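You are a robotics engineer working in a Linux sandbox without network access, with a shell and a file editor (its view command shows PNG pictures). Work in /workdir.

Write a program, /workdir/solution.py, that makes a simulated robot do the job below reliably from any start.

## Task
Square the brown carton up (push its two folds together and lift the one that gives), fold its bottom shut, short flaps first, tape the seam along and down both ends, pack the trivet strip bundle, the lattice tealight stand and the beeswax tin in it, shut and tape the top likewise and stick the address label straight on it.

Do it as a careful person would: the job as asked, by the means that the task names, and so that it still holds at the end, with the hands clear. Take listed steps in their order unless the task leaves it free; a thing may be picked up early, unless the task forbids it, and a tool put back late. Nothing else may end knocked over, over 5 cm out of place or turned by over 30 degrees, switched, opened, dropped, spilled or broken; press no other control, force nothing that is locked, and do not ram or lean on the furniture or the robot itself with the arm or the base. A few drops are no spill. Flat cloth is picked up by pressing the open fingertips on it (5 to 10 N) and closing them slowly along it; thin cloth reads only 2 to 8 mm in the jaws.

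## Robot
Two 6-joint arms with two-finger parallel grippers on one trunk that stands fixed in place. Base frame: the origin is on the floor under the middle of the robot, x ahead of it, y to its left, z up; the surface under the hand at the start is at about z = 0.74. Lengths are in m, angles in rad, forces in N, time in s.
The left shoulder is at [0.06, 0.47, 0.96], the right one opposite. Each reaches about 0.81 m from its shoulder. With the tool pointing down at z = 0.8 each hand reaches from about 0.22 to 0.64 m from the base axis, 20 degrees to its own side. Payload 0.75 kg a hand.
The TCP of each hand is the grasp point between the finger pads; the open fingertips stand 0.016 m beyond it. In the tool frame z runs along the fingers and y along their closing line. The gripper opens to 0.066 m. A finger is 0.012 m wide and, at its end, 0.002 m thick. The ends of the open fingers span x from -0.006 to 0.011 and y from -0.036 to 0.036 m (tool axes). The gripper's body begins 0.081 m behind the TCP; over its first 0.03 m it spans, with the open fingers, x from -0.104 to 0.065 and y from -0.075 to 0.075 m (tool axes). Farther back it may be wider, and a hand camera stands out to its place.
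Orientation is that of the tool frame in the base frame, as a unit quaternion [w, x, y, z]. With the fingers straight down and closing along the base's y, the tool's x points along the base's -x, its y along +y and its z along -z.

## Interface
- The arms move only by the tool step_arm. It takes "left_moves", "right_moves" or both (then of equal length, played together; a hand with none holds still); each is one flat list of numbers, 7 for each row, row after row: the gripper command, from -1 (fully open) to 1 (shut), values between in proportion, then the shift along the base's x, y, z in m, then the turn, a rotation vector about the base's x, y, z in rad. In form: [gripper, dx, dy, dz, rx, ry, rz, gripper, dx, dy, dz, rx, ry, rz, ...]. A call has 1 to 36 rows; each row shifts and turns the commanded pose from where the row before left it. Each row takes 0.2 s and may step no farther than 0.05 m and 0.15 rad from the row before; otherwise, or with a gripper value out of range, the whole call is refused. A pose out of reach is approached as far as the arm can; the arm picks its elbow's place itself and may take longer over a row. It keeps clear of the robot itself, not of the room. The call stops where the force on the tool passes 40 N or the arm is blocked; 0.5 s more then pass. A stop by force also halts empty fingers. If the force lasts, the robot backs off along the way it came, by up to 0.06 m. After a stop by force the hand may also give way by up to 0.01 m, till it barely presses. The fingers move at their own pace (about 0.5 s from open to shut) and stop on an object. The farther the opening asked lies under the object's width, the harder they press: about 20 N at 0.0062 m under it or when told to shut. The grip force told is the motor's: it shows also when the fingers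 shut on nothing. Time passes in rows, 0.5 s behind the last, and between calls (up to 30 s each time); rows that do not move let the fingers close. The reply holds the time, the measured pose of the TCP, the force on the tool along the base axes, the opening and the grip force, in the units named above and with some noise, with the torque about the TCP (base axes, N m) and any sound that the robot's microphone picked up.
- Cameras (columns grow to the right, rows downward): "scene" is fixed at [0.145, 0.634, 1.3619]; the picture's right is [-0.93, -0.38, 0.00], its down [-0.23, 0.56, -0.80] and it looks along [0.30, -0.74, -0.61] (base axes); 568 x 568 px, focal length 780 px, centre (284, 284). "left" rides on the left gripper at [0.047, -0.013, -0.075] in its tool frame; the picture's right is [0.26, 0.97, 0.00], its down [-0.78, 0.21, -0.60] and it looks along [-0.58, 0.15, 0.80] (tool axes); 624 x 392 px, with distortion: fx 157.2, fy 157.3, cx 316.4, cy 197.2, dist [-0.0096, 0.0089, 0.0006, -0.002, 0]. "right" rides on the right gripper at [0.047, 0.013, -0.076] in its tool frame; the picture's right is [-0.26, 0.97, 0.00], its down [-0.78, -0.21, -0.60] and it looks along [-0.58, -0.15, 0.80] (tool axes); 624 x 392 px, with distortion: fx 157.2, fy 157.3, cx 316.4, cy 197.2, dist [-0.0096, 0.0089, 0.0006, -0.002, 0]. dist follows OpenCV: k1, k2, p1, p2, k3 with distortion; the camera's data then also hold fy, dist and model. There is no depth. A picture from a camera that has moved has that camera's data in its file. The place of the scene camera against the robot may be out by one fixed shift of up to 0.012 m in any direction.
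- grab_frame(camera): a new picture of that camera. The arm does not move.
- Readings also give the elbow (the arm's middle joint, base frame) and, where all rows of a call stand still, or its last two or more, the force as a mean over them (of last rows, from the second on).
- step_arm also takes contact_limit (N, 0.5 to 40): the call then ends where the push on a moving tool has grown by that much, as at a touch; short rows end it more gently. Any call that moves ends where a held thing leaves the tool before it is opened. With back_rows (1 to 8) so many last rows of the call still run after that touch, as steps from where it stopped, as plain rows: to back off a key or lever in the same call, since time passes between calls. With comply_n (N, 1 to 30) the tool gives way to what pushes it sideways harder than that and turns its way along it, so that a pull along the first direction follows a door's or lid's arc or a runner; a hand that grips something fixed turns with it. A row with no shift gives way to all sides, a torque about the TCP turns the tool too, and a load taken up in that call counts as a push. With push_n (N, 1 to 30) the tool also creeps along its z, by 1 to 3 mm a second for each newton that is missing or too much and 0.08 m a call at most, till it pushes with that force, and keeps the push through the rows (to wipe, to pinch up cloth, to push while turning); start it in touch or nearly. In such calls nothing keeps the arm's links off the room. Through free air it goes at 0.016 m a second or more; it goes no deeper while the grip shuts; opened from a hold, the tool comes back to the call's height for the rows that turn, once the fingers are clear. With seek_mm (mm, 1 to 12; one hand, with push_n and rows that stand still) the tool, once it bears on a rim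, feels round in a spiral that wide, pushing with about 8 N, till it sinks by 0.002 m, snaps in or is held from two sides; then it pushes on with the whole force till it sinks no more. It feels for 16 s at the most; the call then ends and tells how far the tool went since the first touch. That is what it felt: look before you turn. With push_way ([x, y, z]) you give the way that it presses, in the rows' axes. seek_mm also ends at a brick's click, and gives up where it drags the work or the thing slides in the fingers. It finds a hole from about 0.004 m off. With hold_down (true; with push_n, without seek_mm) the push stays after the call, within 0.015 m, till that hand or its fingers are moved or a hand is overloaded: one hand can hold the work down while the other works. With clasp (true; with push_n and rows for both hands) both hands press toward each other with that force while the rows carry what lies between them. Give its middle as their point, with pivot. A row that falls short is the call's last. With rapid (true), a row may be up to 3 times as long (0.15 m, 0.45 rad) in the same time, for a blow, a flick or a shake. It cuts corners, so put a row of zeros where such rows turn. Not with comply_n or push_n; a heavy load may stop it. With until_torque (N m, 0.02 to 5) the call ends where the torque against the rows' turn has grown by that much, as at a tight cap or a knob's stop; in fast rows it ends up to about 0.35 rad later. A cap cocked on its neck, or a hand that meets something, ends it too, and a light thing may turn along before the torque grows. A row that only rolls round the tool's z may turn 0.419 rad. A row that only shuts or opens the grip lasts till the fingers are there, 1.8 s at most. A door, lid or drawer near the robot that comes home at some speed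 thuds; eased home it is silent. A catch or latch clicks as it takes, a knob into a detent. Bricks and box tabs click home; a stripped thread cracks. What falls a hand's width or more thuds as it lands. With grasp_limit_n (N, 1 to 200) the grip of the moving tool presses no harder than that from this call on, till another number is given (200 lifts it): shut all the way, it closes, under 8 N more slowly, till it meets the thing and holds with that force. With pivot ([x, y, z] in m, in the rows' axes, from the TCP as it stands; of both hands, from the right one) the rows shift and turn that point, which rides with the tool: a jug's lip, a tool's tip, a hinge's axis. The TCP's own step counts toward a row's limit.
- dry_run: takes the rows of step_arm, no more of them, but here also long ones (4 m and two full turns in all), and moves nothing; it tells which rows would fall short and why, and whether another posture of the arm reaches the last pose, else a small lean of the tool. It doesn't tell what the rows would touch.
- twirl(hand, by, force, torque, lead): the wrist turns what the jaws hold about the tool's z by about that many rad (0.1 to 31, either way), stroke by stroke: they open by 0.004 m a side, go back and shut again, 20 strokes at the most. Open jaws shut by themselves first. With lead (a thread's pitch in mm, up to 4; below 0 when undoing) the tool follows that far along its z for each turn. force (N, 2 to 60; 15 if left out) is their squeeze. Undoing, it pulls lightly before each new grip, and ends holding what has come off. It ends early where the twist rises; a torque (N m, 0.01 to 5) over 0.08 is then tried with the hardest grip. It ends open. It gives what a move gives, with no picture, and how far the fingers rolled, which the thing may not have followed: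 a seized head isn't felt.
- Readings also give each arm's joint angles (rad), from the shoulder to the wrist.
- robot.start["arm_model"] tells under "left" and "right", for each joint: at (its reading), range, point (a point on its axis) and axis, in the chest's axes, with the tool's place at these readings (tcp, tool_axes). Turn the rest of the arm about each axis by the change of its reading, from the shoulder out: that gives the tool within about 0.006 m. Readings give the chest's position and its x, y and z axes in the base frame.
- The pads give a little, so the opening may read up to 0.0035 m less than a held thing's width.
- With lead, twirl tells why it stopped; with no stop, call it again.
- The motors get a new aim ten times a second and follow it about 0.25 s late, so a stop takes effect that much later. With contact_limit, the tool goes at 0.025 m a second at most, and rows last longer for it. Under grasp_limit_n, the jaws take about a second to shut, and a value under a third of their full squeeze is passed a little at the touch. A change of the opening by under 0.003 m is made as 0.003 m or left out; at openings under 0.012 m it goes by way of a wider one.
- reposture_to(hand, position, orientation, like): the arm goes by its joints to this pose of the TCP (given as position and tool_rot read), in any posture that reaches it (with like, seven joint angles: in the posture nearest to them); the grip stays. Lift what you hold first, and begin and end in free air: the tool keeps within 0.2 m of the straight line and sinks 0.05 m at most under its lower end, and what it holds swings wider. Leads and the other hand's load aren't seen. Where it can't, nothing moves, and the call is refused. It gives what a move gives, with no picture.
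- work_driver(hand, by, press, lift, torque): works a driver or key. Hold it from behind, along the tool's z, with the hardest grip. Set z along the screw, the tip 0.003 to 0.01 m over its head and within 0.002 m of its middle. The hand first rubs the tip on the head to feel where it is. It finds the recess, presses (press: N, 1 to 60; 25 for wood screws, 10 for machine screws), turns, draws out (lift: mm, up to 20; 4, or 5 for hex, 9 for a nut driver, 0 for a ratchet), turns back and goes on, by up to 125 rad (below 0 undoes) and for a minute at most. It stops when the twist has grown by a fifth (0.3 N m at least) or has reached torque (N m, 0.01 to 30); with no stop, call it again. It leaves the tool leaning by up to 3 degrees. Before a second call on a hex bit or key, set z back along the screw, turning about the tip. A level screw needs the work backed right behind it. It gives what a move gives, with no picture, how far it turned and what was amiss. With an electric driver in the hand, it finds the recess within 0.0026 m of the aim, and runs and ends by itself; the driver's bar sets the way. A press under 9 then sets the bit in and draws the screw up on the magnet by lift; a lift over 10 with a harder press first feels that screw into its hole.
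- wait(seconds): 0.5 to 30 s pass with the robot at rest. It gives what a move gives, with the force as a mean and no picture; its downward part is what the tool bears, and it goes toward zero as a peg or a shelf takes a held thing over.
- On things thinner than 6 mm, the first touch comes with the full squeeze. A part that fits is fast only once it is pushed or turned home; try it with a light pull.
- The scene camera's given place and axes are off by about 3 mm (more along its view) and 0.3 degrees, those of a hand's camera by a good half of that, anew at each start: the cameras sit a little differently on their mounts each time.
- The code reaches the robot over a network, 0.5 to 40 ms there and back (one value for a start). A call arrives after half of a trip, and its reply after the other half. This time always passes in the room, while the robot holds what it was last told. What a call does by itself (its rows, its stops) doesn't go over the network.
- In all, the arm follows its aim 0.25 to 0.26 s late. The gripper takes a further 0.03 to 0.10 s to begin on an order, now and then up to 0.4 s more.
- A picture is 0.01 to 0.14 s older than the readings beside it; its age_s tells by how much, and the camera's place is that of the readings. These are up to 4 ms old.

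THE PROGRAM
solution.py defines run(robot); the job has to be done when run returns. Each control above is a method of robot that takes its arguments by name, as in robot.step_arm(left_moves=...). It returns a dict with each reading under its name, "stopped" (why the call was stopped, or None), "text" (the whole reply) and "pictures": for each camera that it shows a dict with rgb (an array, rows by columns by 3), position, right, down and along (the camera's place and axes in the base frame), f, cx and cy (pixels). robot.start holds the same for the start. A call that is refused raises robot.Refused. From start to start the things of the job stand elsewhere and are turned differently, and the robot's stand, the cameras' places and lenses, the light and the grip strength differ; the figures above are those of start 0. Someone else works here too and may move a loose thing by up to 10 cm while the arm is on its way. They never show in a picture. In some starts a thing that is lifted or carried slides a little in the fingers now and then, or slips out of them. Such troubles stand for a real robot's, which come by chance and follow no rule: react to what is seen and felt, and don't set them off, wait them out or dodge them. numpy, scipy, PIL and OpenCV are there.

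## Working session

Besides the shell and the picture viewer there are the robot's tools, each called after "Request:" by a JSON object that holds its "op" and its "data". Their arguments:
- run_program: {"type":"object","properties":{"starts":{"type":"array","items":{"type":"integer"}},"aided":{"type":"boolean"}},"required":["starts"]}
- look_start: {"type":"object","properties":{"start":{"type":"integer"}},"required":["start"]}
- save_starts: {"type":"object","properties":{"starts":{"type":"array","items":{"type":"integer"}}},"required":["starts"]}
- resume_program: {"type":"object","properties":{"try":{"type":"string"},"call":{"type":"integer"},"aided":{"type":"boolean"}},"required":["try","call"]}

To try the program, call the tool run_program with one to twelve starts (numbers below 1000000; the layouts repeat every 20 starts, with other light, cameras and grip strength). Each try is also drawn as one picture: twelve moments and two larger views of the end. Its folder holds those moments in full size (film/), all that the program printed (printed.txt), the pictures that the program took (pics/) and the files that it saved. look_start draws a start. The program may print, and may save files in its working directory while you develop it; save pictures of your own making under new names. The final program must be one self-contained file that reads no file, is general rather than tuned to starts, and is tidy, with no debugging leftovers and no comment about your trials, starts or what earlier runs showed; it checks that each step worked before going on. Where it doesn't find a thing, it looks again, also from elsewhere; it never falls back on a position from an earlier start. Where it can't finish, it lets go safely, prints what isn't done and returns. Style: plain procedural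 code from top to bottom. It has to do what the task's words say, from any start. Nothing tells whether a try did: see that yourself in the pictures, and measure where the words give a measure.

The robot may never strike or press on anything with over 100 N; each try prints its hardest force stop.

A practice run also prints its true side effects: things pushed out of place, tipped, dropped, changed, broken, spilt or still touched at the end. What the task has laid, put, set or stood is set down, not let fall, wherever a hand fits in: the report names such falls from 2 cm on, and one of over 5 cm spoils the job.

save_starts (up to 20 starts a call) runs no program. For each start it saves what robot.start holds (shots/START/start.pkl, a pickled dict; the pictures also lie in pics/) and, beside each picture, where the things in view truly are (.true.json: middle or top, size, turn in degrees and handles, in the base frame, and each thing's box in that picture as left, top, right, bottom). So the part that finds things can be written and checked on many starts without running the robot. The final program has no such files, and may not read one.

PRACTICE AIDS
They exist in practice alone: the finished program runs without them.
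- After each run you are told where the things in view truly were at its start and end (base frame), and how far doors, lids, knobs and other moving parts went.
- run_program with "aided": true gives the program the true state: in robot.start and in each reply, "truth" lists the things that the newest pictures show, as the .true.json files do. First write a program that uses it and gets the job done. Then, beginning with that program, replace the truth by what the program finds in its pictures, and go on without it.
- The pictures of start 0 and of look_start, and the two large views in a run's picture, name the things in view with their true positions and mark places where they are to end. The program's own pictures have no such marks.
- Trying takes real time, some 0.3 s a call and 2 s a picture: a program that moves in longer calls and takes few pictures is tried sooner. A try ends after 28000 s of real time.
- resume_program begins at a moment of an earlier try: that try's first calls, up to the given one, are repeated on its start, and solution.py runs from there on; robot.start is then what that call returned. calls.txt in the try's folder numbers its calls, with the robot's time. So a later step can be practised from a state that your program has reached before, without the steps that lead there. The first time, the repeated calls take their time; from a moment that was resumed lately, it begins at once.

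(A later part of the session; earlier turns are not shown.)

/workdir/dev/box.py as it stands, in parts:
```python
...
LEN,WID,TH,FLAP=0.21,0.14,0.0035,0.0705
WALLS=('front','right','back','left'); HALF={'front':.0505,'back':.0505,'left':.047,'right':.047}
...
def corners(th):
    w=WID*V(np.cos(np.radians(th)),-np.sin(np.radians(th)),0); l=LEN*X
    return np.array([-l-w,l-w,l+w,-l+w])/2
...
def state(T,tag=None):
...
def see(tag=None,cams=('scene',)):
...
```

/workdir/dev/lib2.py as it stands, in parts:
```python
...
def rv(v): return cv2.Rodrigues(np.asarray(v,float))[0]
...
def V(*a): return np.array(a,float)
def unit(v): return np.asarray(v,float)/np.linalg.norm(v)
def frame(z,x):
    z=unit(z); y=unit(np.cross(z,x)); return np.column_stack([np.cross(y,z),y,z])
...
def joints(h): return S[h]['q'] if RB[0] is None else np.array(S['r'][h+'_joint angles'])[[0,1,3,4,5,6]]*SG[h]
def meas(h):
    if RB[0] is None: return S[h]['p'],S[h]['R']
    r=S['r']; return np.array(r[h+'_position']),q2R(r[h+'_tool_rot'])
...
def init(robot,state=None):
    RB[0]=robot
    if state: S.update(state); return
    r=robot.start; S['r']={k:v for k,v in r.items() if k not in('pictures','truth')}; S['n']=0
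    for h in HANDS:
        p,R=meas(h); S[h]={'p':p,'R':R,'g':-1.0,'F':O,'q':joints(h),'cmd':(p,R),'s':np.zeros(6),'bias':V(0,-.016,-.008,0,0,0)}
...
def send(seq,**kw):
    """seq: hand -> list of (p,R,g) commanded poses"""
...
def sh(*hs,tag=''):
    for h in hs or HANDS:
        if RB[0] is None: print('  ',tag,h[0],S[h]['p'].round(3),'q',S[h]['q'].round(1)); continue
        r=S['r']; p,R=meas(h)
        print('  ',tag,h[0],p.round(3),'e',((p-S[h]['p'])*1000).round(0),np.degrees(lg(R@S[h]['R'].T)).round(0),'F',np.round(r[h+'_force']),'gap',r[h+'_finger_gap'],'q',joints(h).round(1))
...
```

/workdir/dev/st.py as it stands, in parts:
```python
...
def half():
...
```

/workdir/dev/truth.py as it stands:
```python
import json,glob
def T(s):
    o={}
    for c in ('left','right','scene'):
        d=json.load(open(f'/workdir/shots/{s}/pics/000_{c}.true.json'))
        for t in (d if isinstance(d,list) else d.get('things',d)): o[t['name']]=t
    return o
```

```bash
cd /workdir && cat > dev/vis.py <<'E'
from box import *
import itertools, json, glob
from scipy.ndimage import gaussian_filter1d, maximum_filter1d
def load(f):
    c=json.load(open(f[:-4]+'.json')); c['rgb']=cv2.imread(f)[...,::-1].copy(); return c
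def prepare(c):
    rgb=c['rgb'].astype('f4'); lg_=np.log(cv2.GaussianBlur(rgb,(0,0),0.7)+12); d=(lg_[...,0]-lg_[...,2])[::4,::4].ravel()
    grey=np.median(d[np.abs(d)<0.22]) if (np.abs(d)<0.22).sum()>200 else 0
    warm=lg_[...,0]-lg_[...,2]-grey
    return dict(p=np.array(c['position']),R=np.column_stack([c['right'],c['down'],c['along']]),f=V(c['f'],c.get('fy',c['f'])),c=V(c['cx'],c['cy']),dist=c.get('dist'),rgb=c['rgb'],
                feat=np.dstack([lg_[...,1],1.5*warm,np.clip((warm-0.15)/0.12,0,1)]).astype('f4'))
def project(cam,P):
    """P in the camera's axes"""
    z=np.maximum(P[...,2],1e-3); x,y=np.clip(P[...,0]/z,-3,3),np.clip(P[...,1]/z,-3,3)
    if cam['dist'] is not None:
        k1,k2,p1,p2,k3=cam['dist']; r2=x*x+y*y; k=1+r2*(k1+r2*(k2+r2*k3))
        x,y=x*k+2*p1*x*y+p2*(r2+2*x*x),y*k+p1*(r2+2*y*y)+2*p2*x*y
    return np.stack([x,y],-1)*cam['f']+cam['c']
def lookup(img,uv):
    s=uv.shape[:-1]; m=uv.reshape(s[0],-1,2).astype('f4')
    return cv2.remap(img,m,None,cv2.INTER_LINEAR,borderMode=cv2.BORDER_REPLICATE).reshape(*s,*img.shape[2:])
def box_edges(half,step):
    pts=[]; tan=[]
    for a in range(3):
        n=int(2*half[a]/step)
        for s in itertools.product((-1,1),repeat=2):
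            for t in (np.arange(n)+0.5)/max(n,1)*2-1: pts.append(np.insert(np.array(s,float),a,t)*half); tan.append(np.eye(3)[a])
    return np.array(pts),np.array(tan)
def shape(halves,step):
    E=[box_edges(h,step) for h in halves]
    return dict(half=np.array(halves),pts=np.vstack([e[0] for e in E]),tan=np.vstack([e[1] for e in E]),part=np.concatenate([[k]*len(e[0]) for k,e in enumerate(E)]))
FLAPS=[f'{n} {e} flap' for e in ('top','bottom') for n in WALLS]
CARTON=shape([V(l/2,h,TH/2) for l,h in [(.21,.0505),(.14,.047)]*2+[(.21,FLAP/2),(.14,FLAP/2)]*4],0.009)
def carton_parts(p,R,th,ang):
    c=corners(th); C=np.zeros((12,3)); A=np.zeros((12,3,3))
    for i,n in enumerate(WALLS):
        a,b=c[i],c[(i+1)%4]; d=unit(b-a); out=V(-d[1],d[0],0); m=(a+b)/2+out*TH/2; C[i]=m; A[i]=np.array([d,Z,out]).T
        for j,s in ((4+i,1),(8+i,-1)):
            f=np.radians(ang[j-4]); e=s*Z*np.cos(f)-out*np.sin(f); C[j]=m+s*HALF[n]*Z+e*FLAP/2; A[j]=np.array([d,e,out*np.cos(f)+s*Z*np.sin(f)]).T
    return C@R.T+p,R@A
def points(sh,parts,i=slice(None),along=0):
    C,A=parts; k=sh['part'][i]; return C[k]+np.einsum('nij,nj->ni',A[k],sh['pts'][i]+along*sh['tan'][i])
def hidden(P,parts,half):
    """which points (camera axes) lie behind one of the boxes"""
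    C,A=parts; o=-np.einsum('kij,ki->kj',A,C)[:,None]; d=np.einsum('kij,ni->knj',A,P)+1e-12; h=np.maximum(half-0.0004,1e-5)[:,None]
    t0,t1=(-h-o)/d,(h-o)/d; lo,hi=np.minimum(t0,t1).max(-1),np.maximum(t0,t1).min(-1)
    return ((lo<hi)&(lo<0.999)&(hi>0)).any(0)
def fit(cam,sh,model,cov,rng=np.random.default_rng(0),draw=None):
    """model(x) gives the parts in the camera's axes; x has the prior N(0,cov)"""
    L=np.linalg.cholesky(cov); n=len(L); w=np.zeros(n); spread=np.eye(n); H,W=cam['feat'].shape[:2]; blur=None
    for it in range(7):
        parts=model(L@w); P=points(sh,parts); uv=project(cam,P)
        i=np.flatnonzero((P[:,2]>0.03)&(uv>2).all(1)&(uv<V(W,H)-3).all(1)); i=i[~hidden(P[i],parts,sh['half'])]
        if len(i)<8: return None
        uv=uv[i]; t=project(cam,points(sh,parts,i,0.002))-uv; size=np.linalg.norm(t,axis=1); t/=size[:,None]+1e-9; nr=t[:,::-1]*V(1,-1)
        J=np.array([((project(cam,points(sh,model(L@(w+0.01*e)),i))-uv)*nr).sum(1)/0.01 for e in np.eye(n)]).T
        reach=np.sqrt(np.einsum('ni,ij,nj->n',J,spread,J)); K=int(np.clip(2.5*np.percentile(reach,80),6,60)); s=np.arange(-K,K+1.)
        g=lookup(cam['feat'],uv[:,None,None]+s[:,None,None]*nr[:,None,None]+V(-2,0,2)[:,None]*t[:,None,None]); a=g.mean(2)
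        across=np.linalg.norm(np.gradient(a[...,:2],axis=1),axis=-1); slant=np.linalg.norm(g[:,:,2,:2]-g[:,:,0,:2],axis=-1)/4
        e=np.maximum(across-1.5*slant-0.008,0); peak=(across==maximum_filter1d(across,3,axis=1))*e/(e+0.04)*maximum_filter1d(a[...,2],7,axis=1)
        weight=np.clip(size*2,0,1); rows=np.arange(len(i))
        if it<4:
            mean=np.zeros(n); C=spread.copy()
            for _ in range(4):
                blur=max(0.9,0.35*np.sqrt(np.median(np.einsum('ni,ij,nj->n',J,C,J)))); prof=np.zeros_like(peak)
                for k in range(-int(2*blur),int(2*blur)+1): prof=np.maximum(prof,np.roll(peak,k,1)*np.exp(-k*k/(2*blur*blur)))
                prof[:,[0,-1]]=0; D=rng.multivariate_normal(mean,C,600); D[0]=mean
                score=prof[rows,np.clip(np.rint(D@J.T+K),0,2*K).astype(int)]@weight-0.004*weight.sum()*((w+D)**2).sum(1)
                top=D[np.argsort(-score)[:30]]; mean=top.mean(0); C=0.25*C+0.75*np.cov(top.T).reshape(n,n)
            w=w+mean; spread=C*(4 if it<3 else 1)+1e-4*np.eye(n)
        else:
            d=np.zeros(n)
            for _ in range(3):
                near=peak*np.exp(-(s-(J@d)[:,None])**2/(2*1.3**2)); k=np.clip(near.argmax(1),1,2*K-1); q=near[rows,k]*weight
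                l,m,r=(across[rows,k+j] for j in (-1,0,1)); at=s[k]+np.clip(0.5*(l-r)/np.minimum(l+r-2*m,-1e-6),-0.5,0.5)
                info=0.25*(J.T*q)@J; d=np.linalg.solve(info+np.eye(n),0.25*(J.T*q)@at-w)
            w=w+d; spread=1e-4*np.eye(n)
    if draw is not None:
        for (x,y),v in zip(uv,q/weight): cv2.circle(draw,(int(x*16*2+8),int(y*16*2+8)),16,(0,255,0) if v>0.15 else (255,0,0),-1,16,4)
    Li=np.linalg.inv(L)
    return dict(x=L@w,info=Li.T@info@Li,score=q.sum(),share=(q>0.15*weight)@weight/weight.sum(),n=len(i))
def in_camera(parts,p,R): return (parts[0]-p)@R,R.T@parts[1]
def true_parts(T):
    p,R,th,ang=state({t['name']:t for t in T} if isinstance(T,list) else T); return carton_parts(p,R,th,[ang.get(k,0) for k in FLAPS])
def locate(cam,parts,hand,draw=None):
    """true camera pose against known parts; the turn is about the tool's point"""
    piv=cam['p']+0.09*cam['R'][:,2] if hand else cam['p']
    def pose(x): Q=rv(x[3:]); return piv+x[:3]+Q@(cam['p']-piv),Q@cam['R']
    r=fit(cam,CARTON,lambda x:in_camera(parts,*pose(x)),np.diag([0.009]*3+[0.06 if hand else 0.005]*3)**2,draw=draw)
    if r: r['pose']=pose(r['x'])
    return r
E
cat > /tmp/t.py <<'E'
import sys,time; sys.path.insert(0,'/workdir/dev')
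from vis import *
from truth import T
ims=[]
for s in range(20):
    parts=true_parts(T(s)); o='%2d'%s
    for h in ('scene','left','right'):
        cam=prepare(load(f'/workdir/shots/{s}/pics/000_{h}.png')); im=cv2.resize(cam['rgb'],None,fx=2,fy=2); t=time.time(); r=locate(cam,parts,h!='scene',im)
        o+=' | %-15s %-18s %.2f'%((r['x'][:3]*1000).round().astype(int),np.degrees(r['x'][3:]).round(1),r['share']) if r else ' | -'
        if h!='scene' and s<3: ims.append(im)
    print(o,'%.2fs'%(time.time()-t))
cv2.imwrite('/tmp/m.png',cv2.resize(np.vstack([np.hstack(ims[i:i+2]) for i in range(0,6,2)])[...,::-1],None,fx=.6,fy=.6,interpolation=cv2.INTER_AREA))
E
python3 /tmp/t.py
```

```text
 0 | [ 0  5 -1]      [-0.3  0.  -0. ]   0.83 | [0 8 4]         [1.  1.2 2.2]      0.43 | [12 -9  3]      [ 1.7  3.3 -1.3]   0.70 0.06s
 1 | [-3 -1 13]      [-0.  -0.1 -0.1]   0.44 | [ 1 -1  6]      [ 2.9 -1.3  0.5]   0.77 | [-10 -10   5]   [1.5 1.2 1.1]      0.63 0.04s
 2 | [ 3  0 -1]      [-0.3  0.1  0.1]   0.89 | [-1  9  3]      [-1.2  2.6 -4. ]   0.65 | [-3 -3 -7]      [ 1.8  1.9 -2.2]   0.69 0.06s
 3 | [4 0 1]         [-0.2  0.3 -0.2]   0.90 | [ 3  2 -7]      [-2.7 -0.8  1.5]   0.62 | [13 -9  2]      [-1.3 -1.6 -1.8]   0.81 0.05s
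 4 | [0 6 5]         [0.  0.2 0.1]      0.85 | [-5  4 -1]      [ 0.9 -1.8 -2.2]   0.51 | [-15  -3   8]   [-2.1  1.4 -1.2]   0.35 0.05s
 5 | [ 0 -3  9]      [ 0.  -0.1  0.2]   0.55 | [-5  1  9]      [-1.6  3.   2.8]   0.75 | [-6 -7  0]      [ 3.3 -1.4  3.5]   0.64 0.05s
 6 | [ 5 -2  5]      [0.1 0.3 0.1]      0.79 | [ 3 -4 -1]      [-2.6 -0.1  0.6]   0.45 | [ 6 14 -2]      [-1.1 -2.5 -4.8]   0.49 0.05s
 7 | [ 2 -3  8]      [ 0.4  0.1 -0.1]   0.83 | [ 1  2 -8]      [ 2.9 -3.  -2.2]   0.56 | [20 -4  1]      [-5.7 -1.6  6.1]   0.43 0.05s
 8 | [-1 -2 -5]      [-0.1 -0.1 -0.1]   0.73 | [-7  9  0]      [1.6 0.2 1.6]      0.58 | [-5  7  5]      [-3.  -1.3  7.7]   0.55 0.04s
 9 | [ -6 -13   2]   [0.1 0.2 0.3]      0.78 | [6 2 1]         [ 1.7 -0.7  2.2]   0.60 | [16 -2  3]      [2.7 3.  3.4]      0.76 0.06s
10 | [ 3 -4 -3]      [0.2 0.1 0.1]      0.84 | [0 5 5]         [ 1.   0.2 -1.7]   0.48 | [14 -4  1]      [ 0.  -2.8 -1.6]   0.58 0.05s
11 | [-9  4  3]      [-0.2  0.1 -0. ]   0.80 | [ 1 -4  5]      [ 1.5 -4.2 -3. ]   0.74 | [  1 -13  -6]   [0.4 1.8 1.3]      0.62 0.04s
12 | [-1  3  5]      [-0.1  0.2 -0.2]   0.81 | [-1  2  2]      [-0.1  0.5  1.6]   0.91 | [12  5 -4]      [-0.2  4.2 -5.7]   0.63 0.06s
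13 | [11  3 -1]      [0.3 0.2 0.3]      0.82 | [ 3 -2 -8]      [-3.3  0.8  1.9]   0.53 | [12 -2 -1]      [-0.3  0.3  3.7]   0.71 0.05s
14 | [-1  6  2]      [ 0.3 -0.2 -0. ]   0.71 | [ 3  0 -2]      [ 1.4 -2.5 -1.8]   0.73 | [ 5 13  1]      [ 4.6  3.  -0.7]   0.69 0.06s
15 | [ 4 -2  4]      [ 0.3  0.1 -0. ]   0.65 | [ 6 -6 -5]      [-1.8  0.1  2.1]   0.71 | [15  6 -2]      [-3.4  1.8 -2.2]   0.70 0.05s
16 | [1 4 5]         [ 0.4 -0.   0.2]   0.77 | [-3  2  2]      [-1.6 -0.9 -0.4]   0.66 | [ 14 -11   0]   [-0.9  2.6  2.7]   0.60 0.05s
17 | [5 2 1]         [ 0.3 -0.   0. ]   0.69 | [5 0 0]         [-1.6  0.6  2. ]   0.62 | [13 10  3]      [4.5 3.2 0.3]      0.66 0.06s
18 | [ 8 -1  5]      [-0.1  0.2 -0.1]   0.86 | [ 7 10 -3]      [ 2.  -0.1 -2.1]   0.58 | [ 16 -15  -4]   [-3.   0.9  4.5]   0.61 0.05s
19 | [ 4 -2  0]      [-0.1 -0.1 -0.4]   0.75 | [0 0 5]         [-0.5 -1.1  4.6]   0.59 | [16  9 -3]      [-3.2  1.   1.2]   0.76 0.05s
```

View /tmp/m.png

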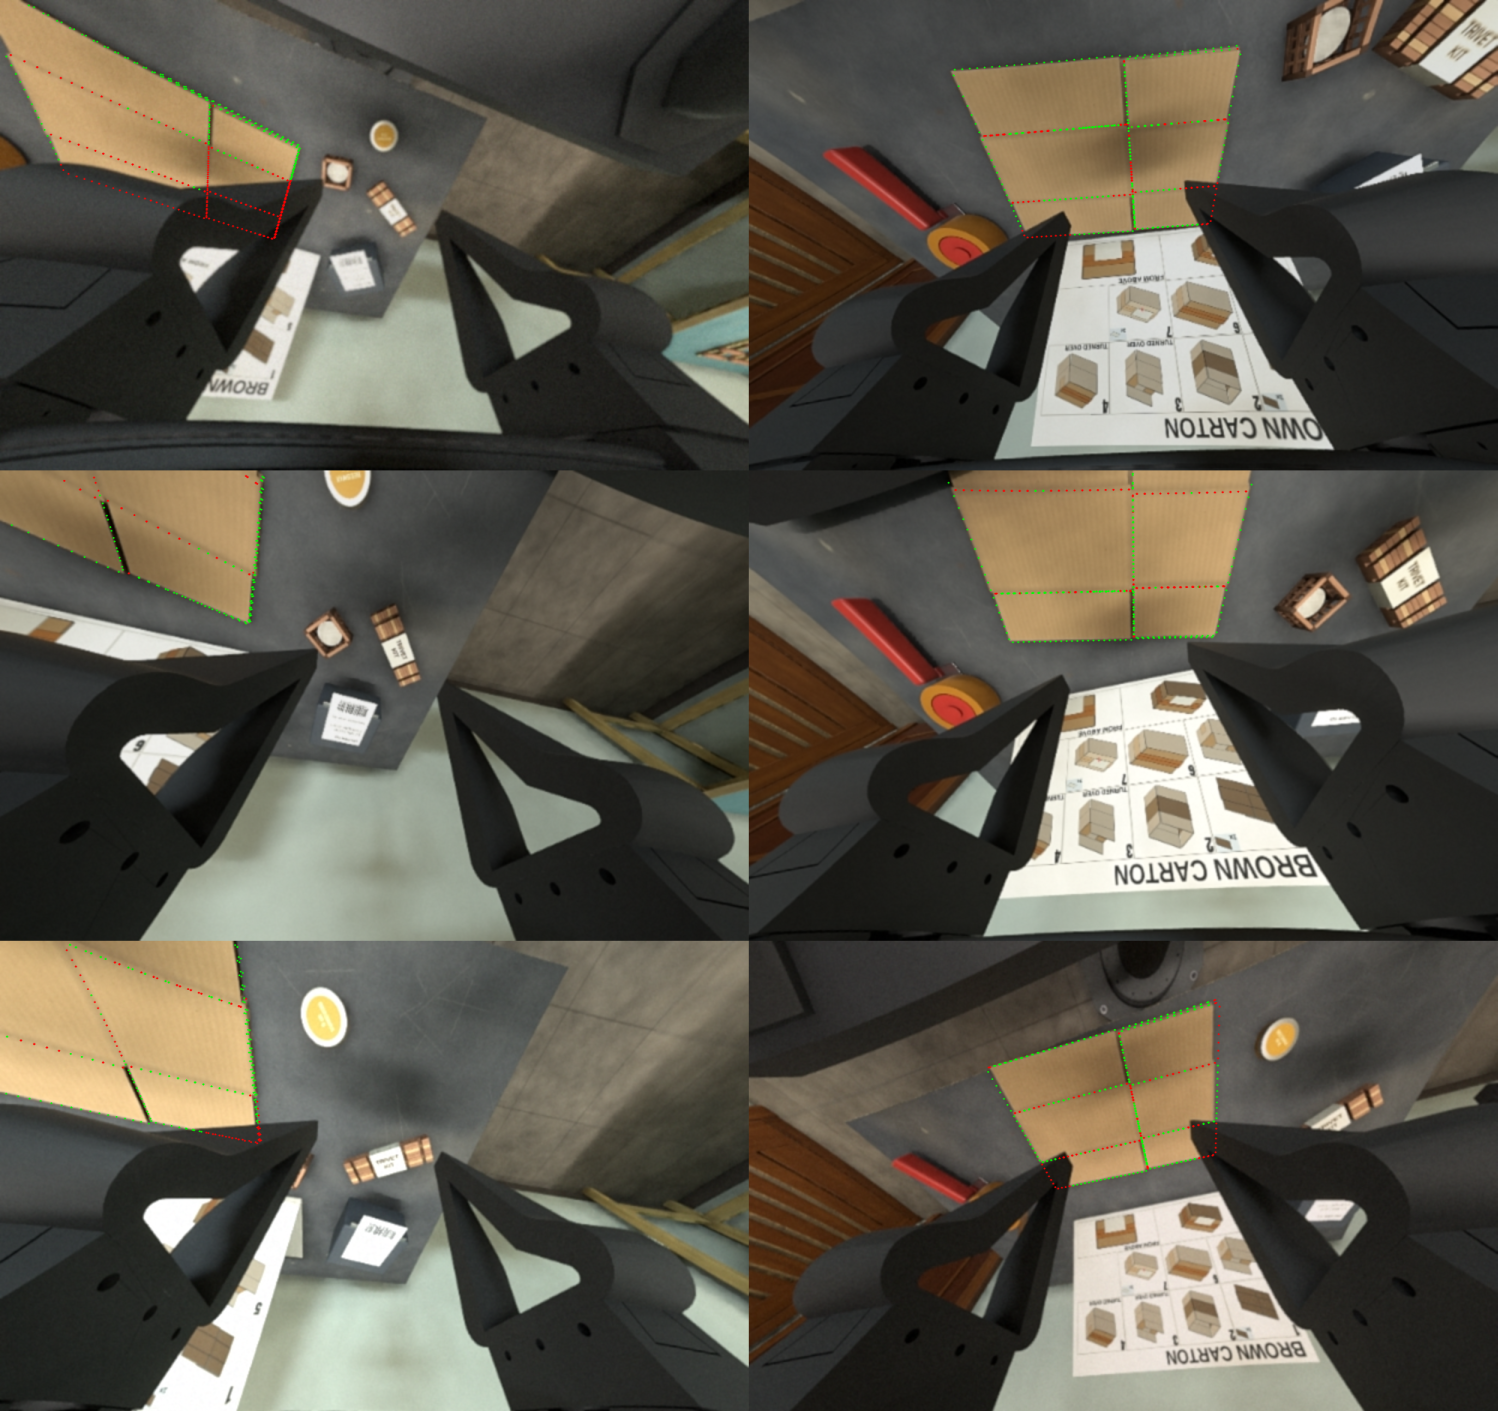

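```bash
cd /workdir
cat > solution.py <<'E'
import sys; sys.path.insert(0,'/workdir/dev')
from st import *
@guard
def run(robot):
    init(robot); rng=np.random.default_rng(5); out=[]
    c=see()[0] if robot else V(.35,-.2,.745)
    for h in HANDS:
        rep('left',V(0.25,0.4,1.1),DOWN); rep('right',V(0.25,-0.45,1.1),DOWN); n=0
        while n<32:
            a=np.radians(rng.uniform(0,75)); d=Rz(rng.uniform(0,360))@V(np.sin(a),0,np.cos(a)); t=c+V(rng.normal()*.04,rng.normal()*.04+(.06 if h=='left' else 0),0); p=t+d*rng.uniform(0.15,0.33)
            R=frame(-d,rng.normal(size=3)); s=rng.choice((1,1,-1)); q=ik(h,p,R,V(0,0,1,0,1,0))
            if q is None or p[2]<0.88 or p[0]>0.45 or p[0]<0.23 or np.linalg.norm(p-0.2*R[:,2]-SH[h])>0.58 or (p-0.2*R[:,2])[0]>0.5: continue
            if s*q[4]<0: q=q*V(1,1,1,1,-1,1)+V(0,0,0,np.pi,0,np.pi)
            q=(q+np.pi)%(2*np.pi)-np.pi
            if (q<LO+.2).any() or (q>HI-.2).any() or abs(q[4])<0.25: continue
            dq=0.05*rng.choice((-1,1),6); n+=1
            try:
                rep(h,*fk(h,q-dq),like=q-dq); S[h]['cmd']=meas(h); q0=joints(h); send({h:[(*fk(h,q0+1.3*dq),-1)]*2})
            except Exception as e: print(repr(e)[:100]); continue
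            if robot:
                im=pic(h); out.append(dict(h=h,q=joints(h),q0=q0,dq=dq,pose=meas(h),pic=im,T=S['truth']))
    if robot: pickle.dump(out,open('cal.pkl','wb'))
    print(len(out))
E
dev/dry | tail -3
```

```text
Traceback (most recent call last):
  File "<string>", line 3, in <module>
    import solution; solution.run(None)
                     ~~~~~~~~~~~~^^^^^^
  File "/workdir/dev/lib2.py", line 169, in run
    try: f(robot)
         ~^^^^^^^
  File "/workdir/solution.py", line 5, in run
    init(robot); rng=np.random.default_rng(5); out=[]
    ~~~~^^^^^^^
  File "/workdir/dev/lib2.py", line 55, in init
    r=robot.start; S['r']={k:v for k,v in r.items() if k not in('pictures','truth')}; S['n']=0
      ^^^^^^^^^^^
AttributeError: 'NoneType' object has no attribute 'start'
```

```bash
cd /workdir; ls; ls dev; cat solution.py
```

```text
dev
pics
runs
shots
solution.py
start0
__pycache__
box.py
crop.py
dry
fric.py
kin.py
lib0.py
lib1.py
lib2.py
maps.py
mont.py
ov.py
p
plot.py
pnp.py
pp
st.py
stack.py
top.py
truth.py
vis.py
import sys; sys.path.insert(0,'/workdir/dev')
from st import *
@guard
def run(robot):
    init(robot); rng=np.random.default_rng(5); out=[]
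    c=see()[0] if robot else V(.35,-.2,.745)
    for h in HANDS:
        rep('left',V(0.25,0.4,1.1),DOWN); rep('right',V(0.25,-0.45,1.1),DOWN); n=0
        while n<32:
            a=np.radians(rng.uniform(0,75)); d=Rz(rng.uniform(0,360))@V(np.sin(a),0,np.cos(a)); t=c+V(rng.normal()*.04,rng.normal()*.04+(.06 if h=='left' else 0),0); p=t+d*rng.uniform(0.15,0.33)
            R=frame(-d,rng.normal(size=3)); s=rng.choice((1,1,-1)); q=ik(h,p,R,V(0,0,1,0,1,0))
            if q is None or p[2]<0.88 or p[0]>0.45 or p[0]<0.23 or np.linalg.norm(p-0.2*R[:,2]-SH[h])>0.58 or (p-0.2*R[:,2])[0]>0.5: continue
            if s*q[4]<0: q=q*V(1,1,1,1,-1,1)+V(0,0,0,np.pi,0,np.pi)
            q=(q+np.pi)%(2*np.pi)-np.pi
            if (q<LO+.2).any() or (q>HI-.2).any() or abs(q[4])<0.25: continue
            dq=0.05*rng.choice((-1,1),6); n+=1
            try:
                rep(h,*fk(h,q-dq),like=q-dq); S[h]['cmd']=meas(h); q0=joints(h); send({h:[(*fk(h,q0+1.3*dq),-1)]*2})
            except Exception as e: print(repr(e)[:100]); continue
            if robot:
                im=pic(h); out.append(dict(h=h,q=joints(h),q0=q0,dq=dq,pose=meas(h),pic=im,T=S['truth']))
    if robot: pickle.dump(out,open('cal.pkl','wb'))
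    print(len(out))
```

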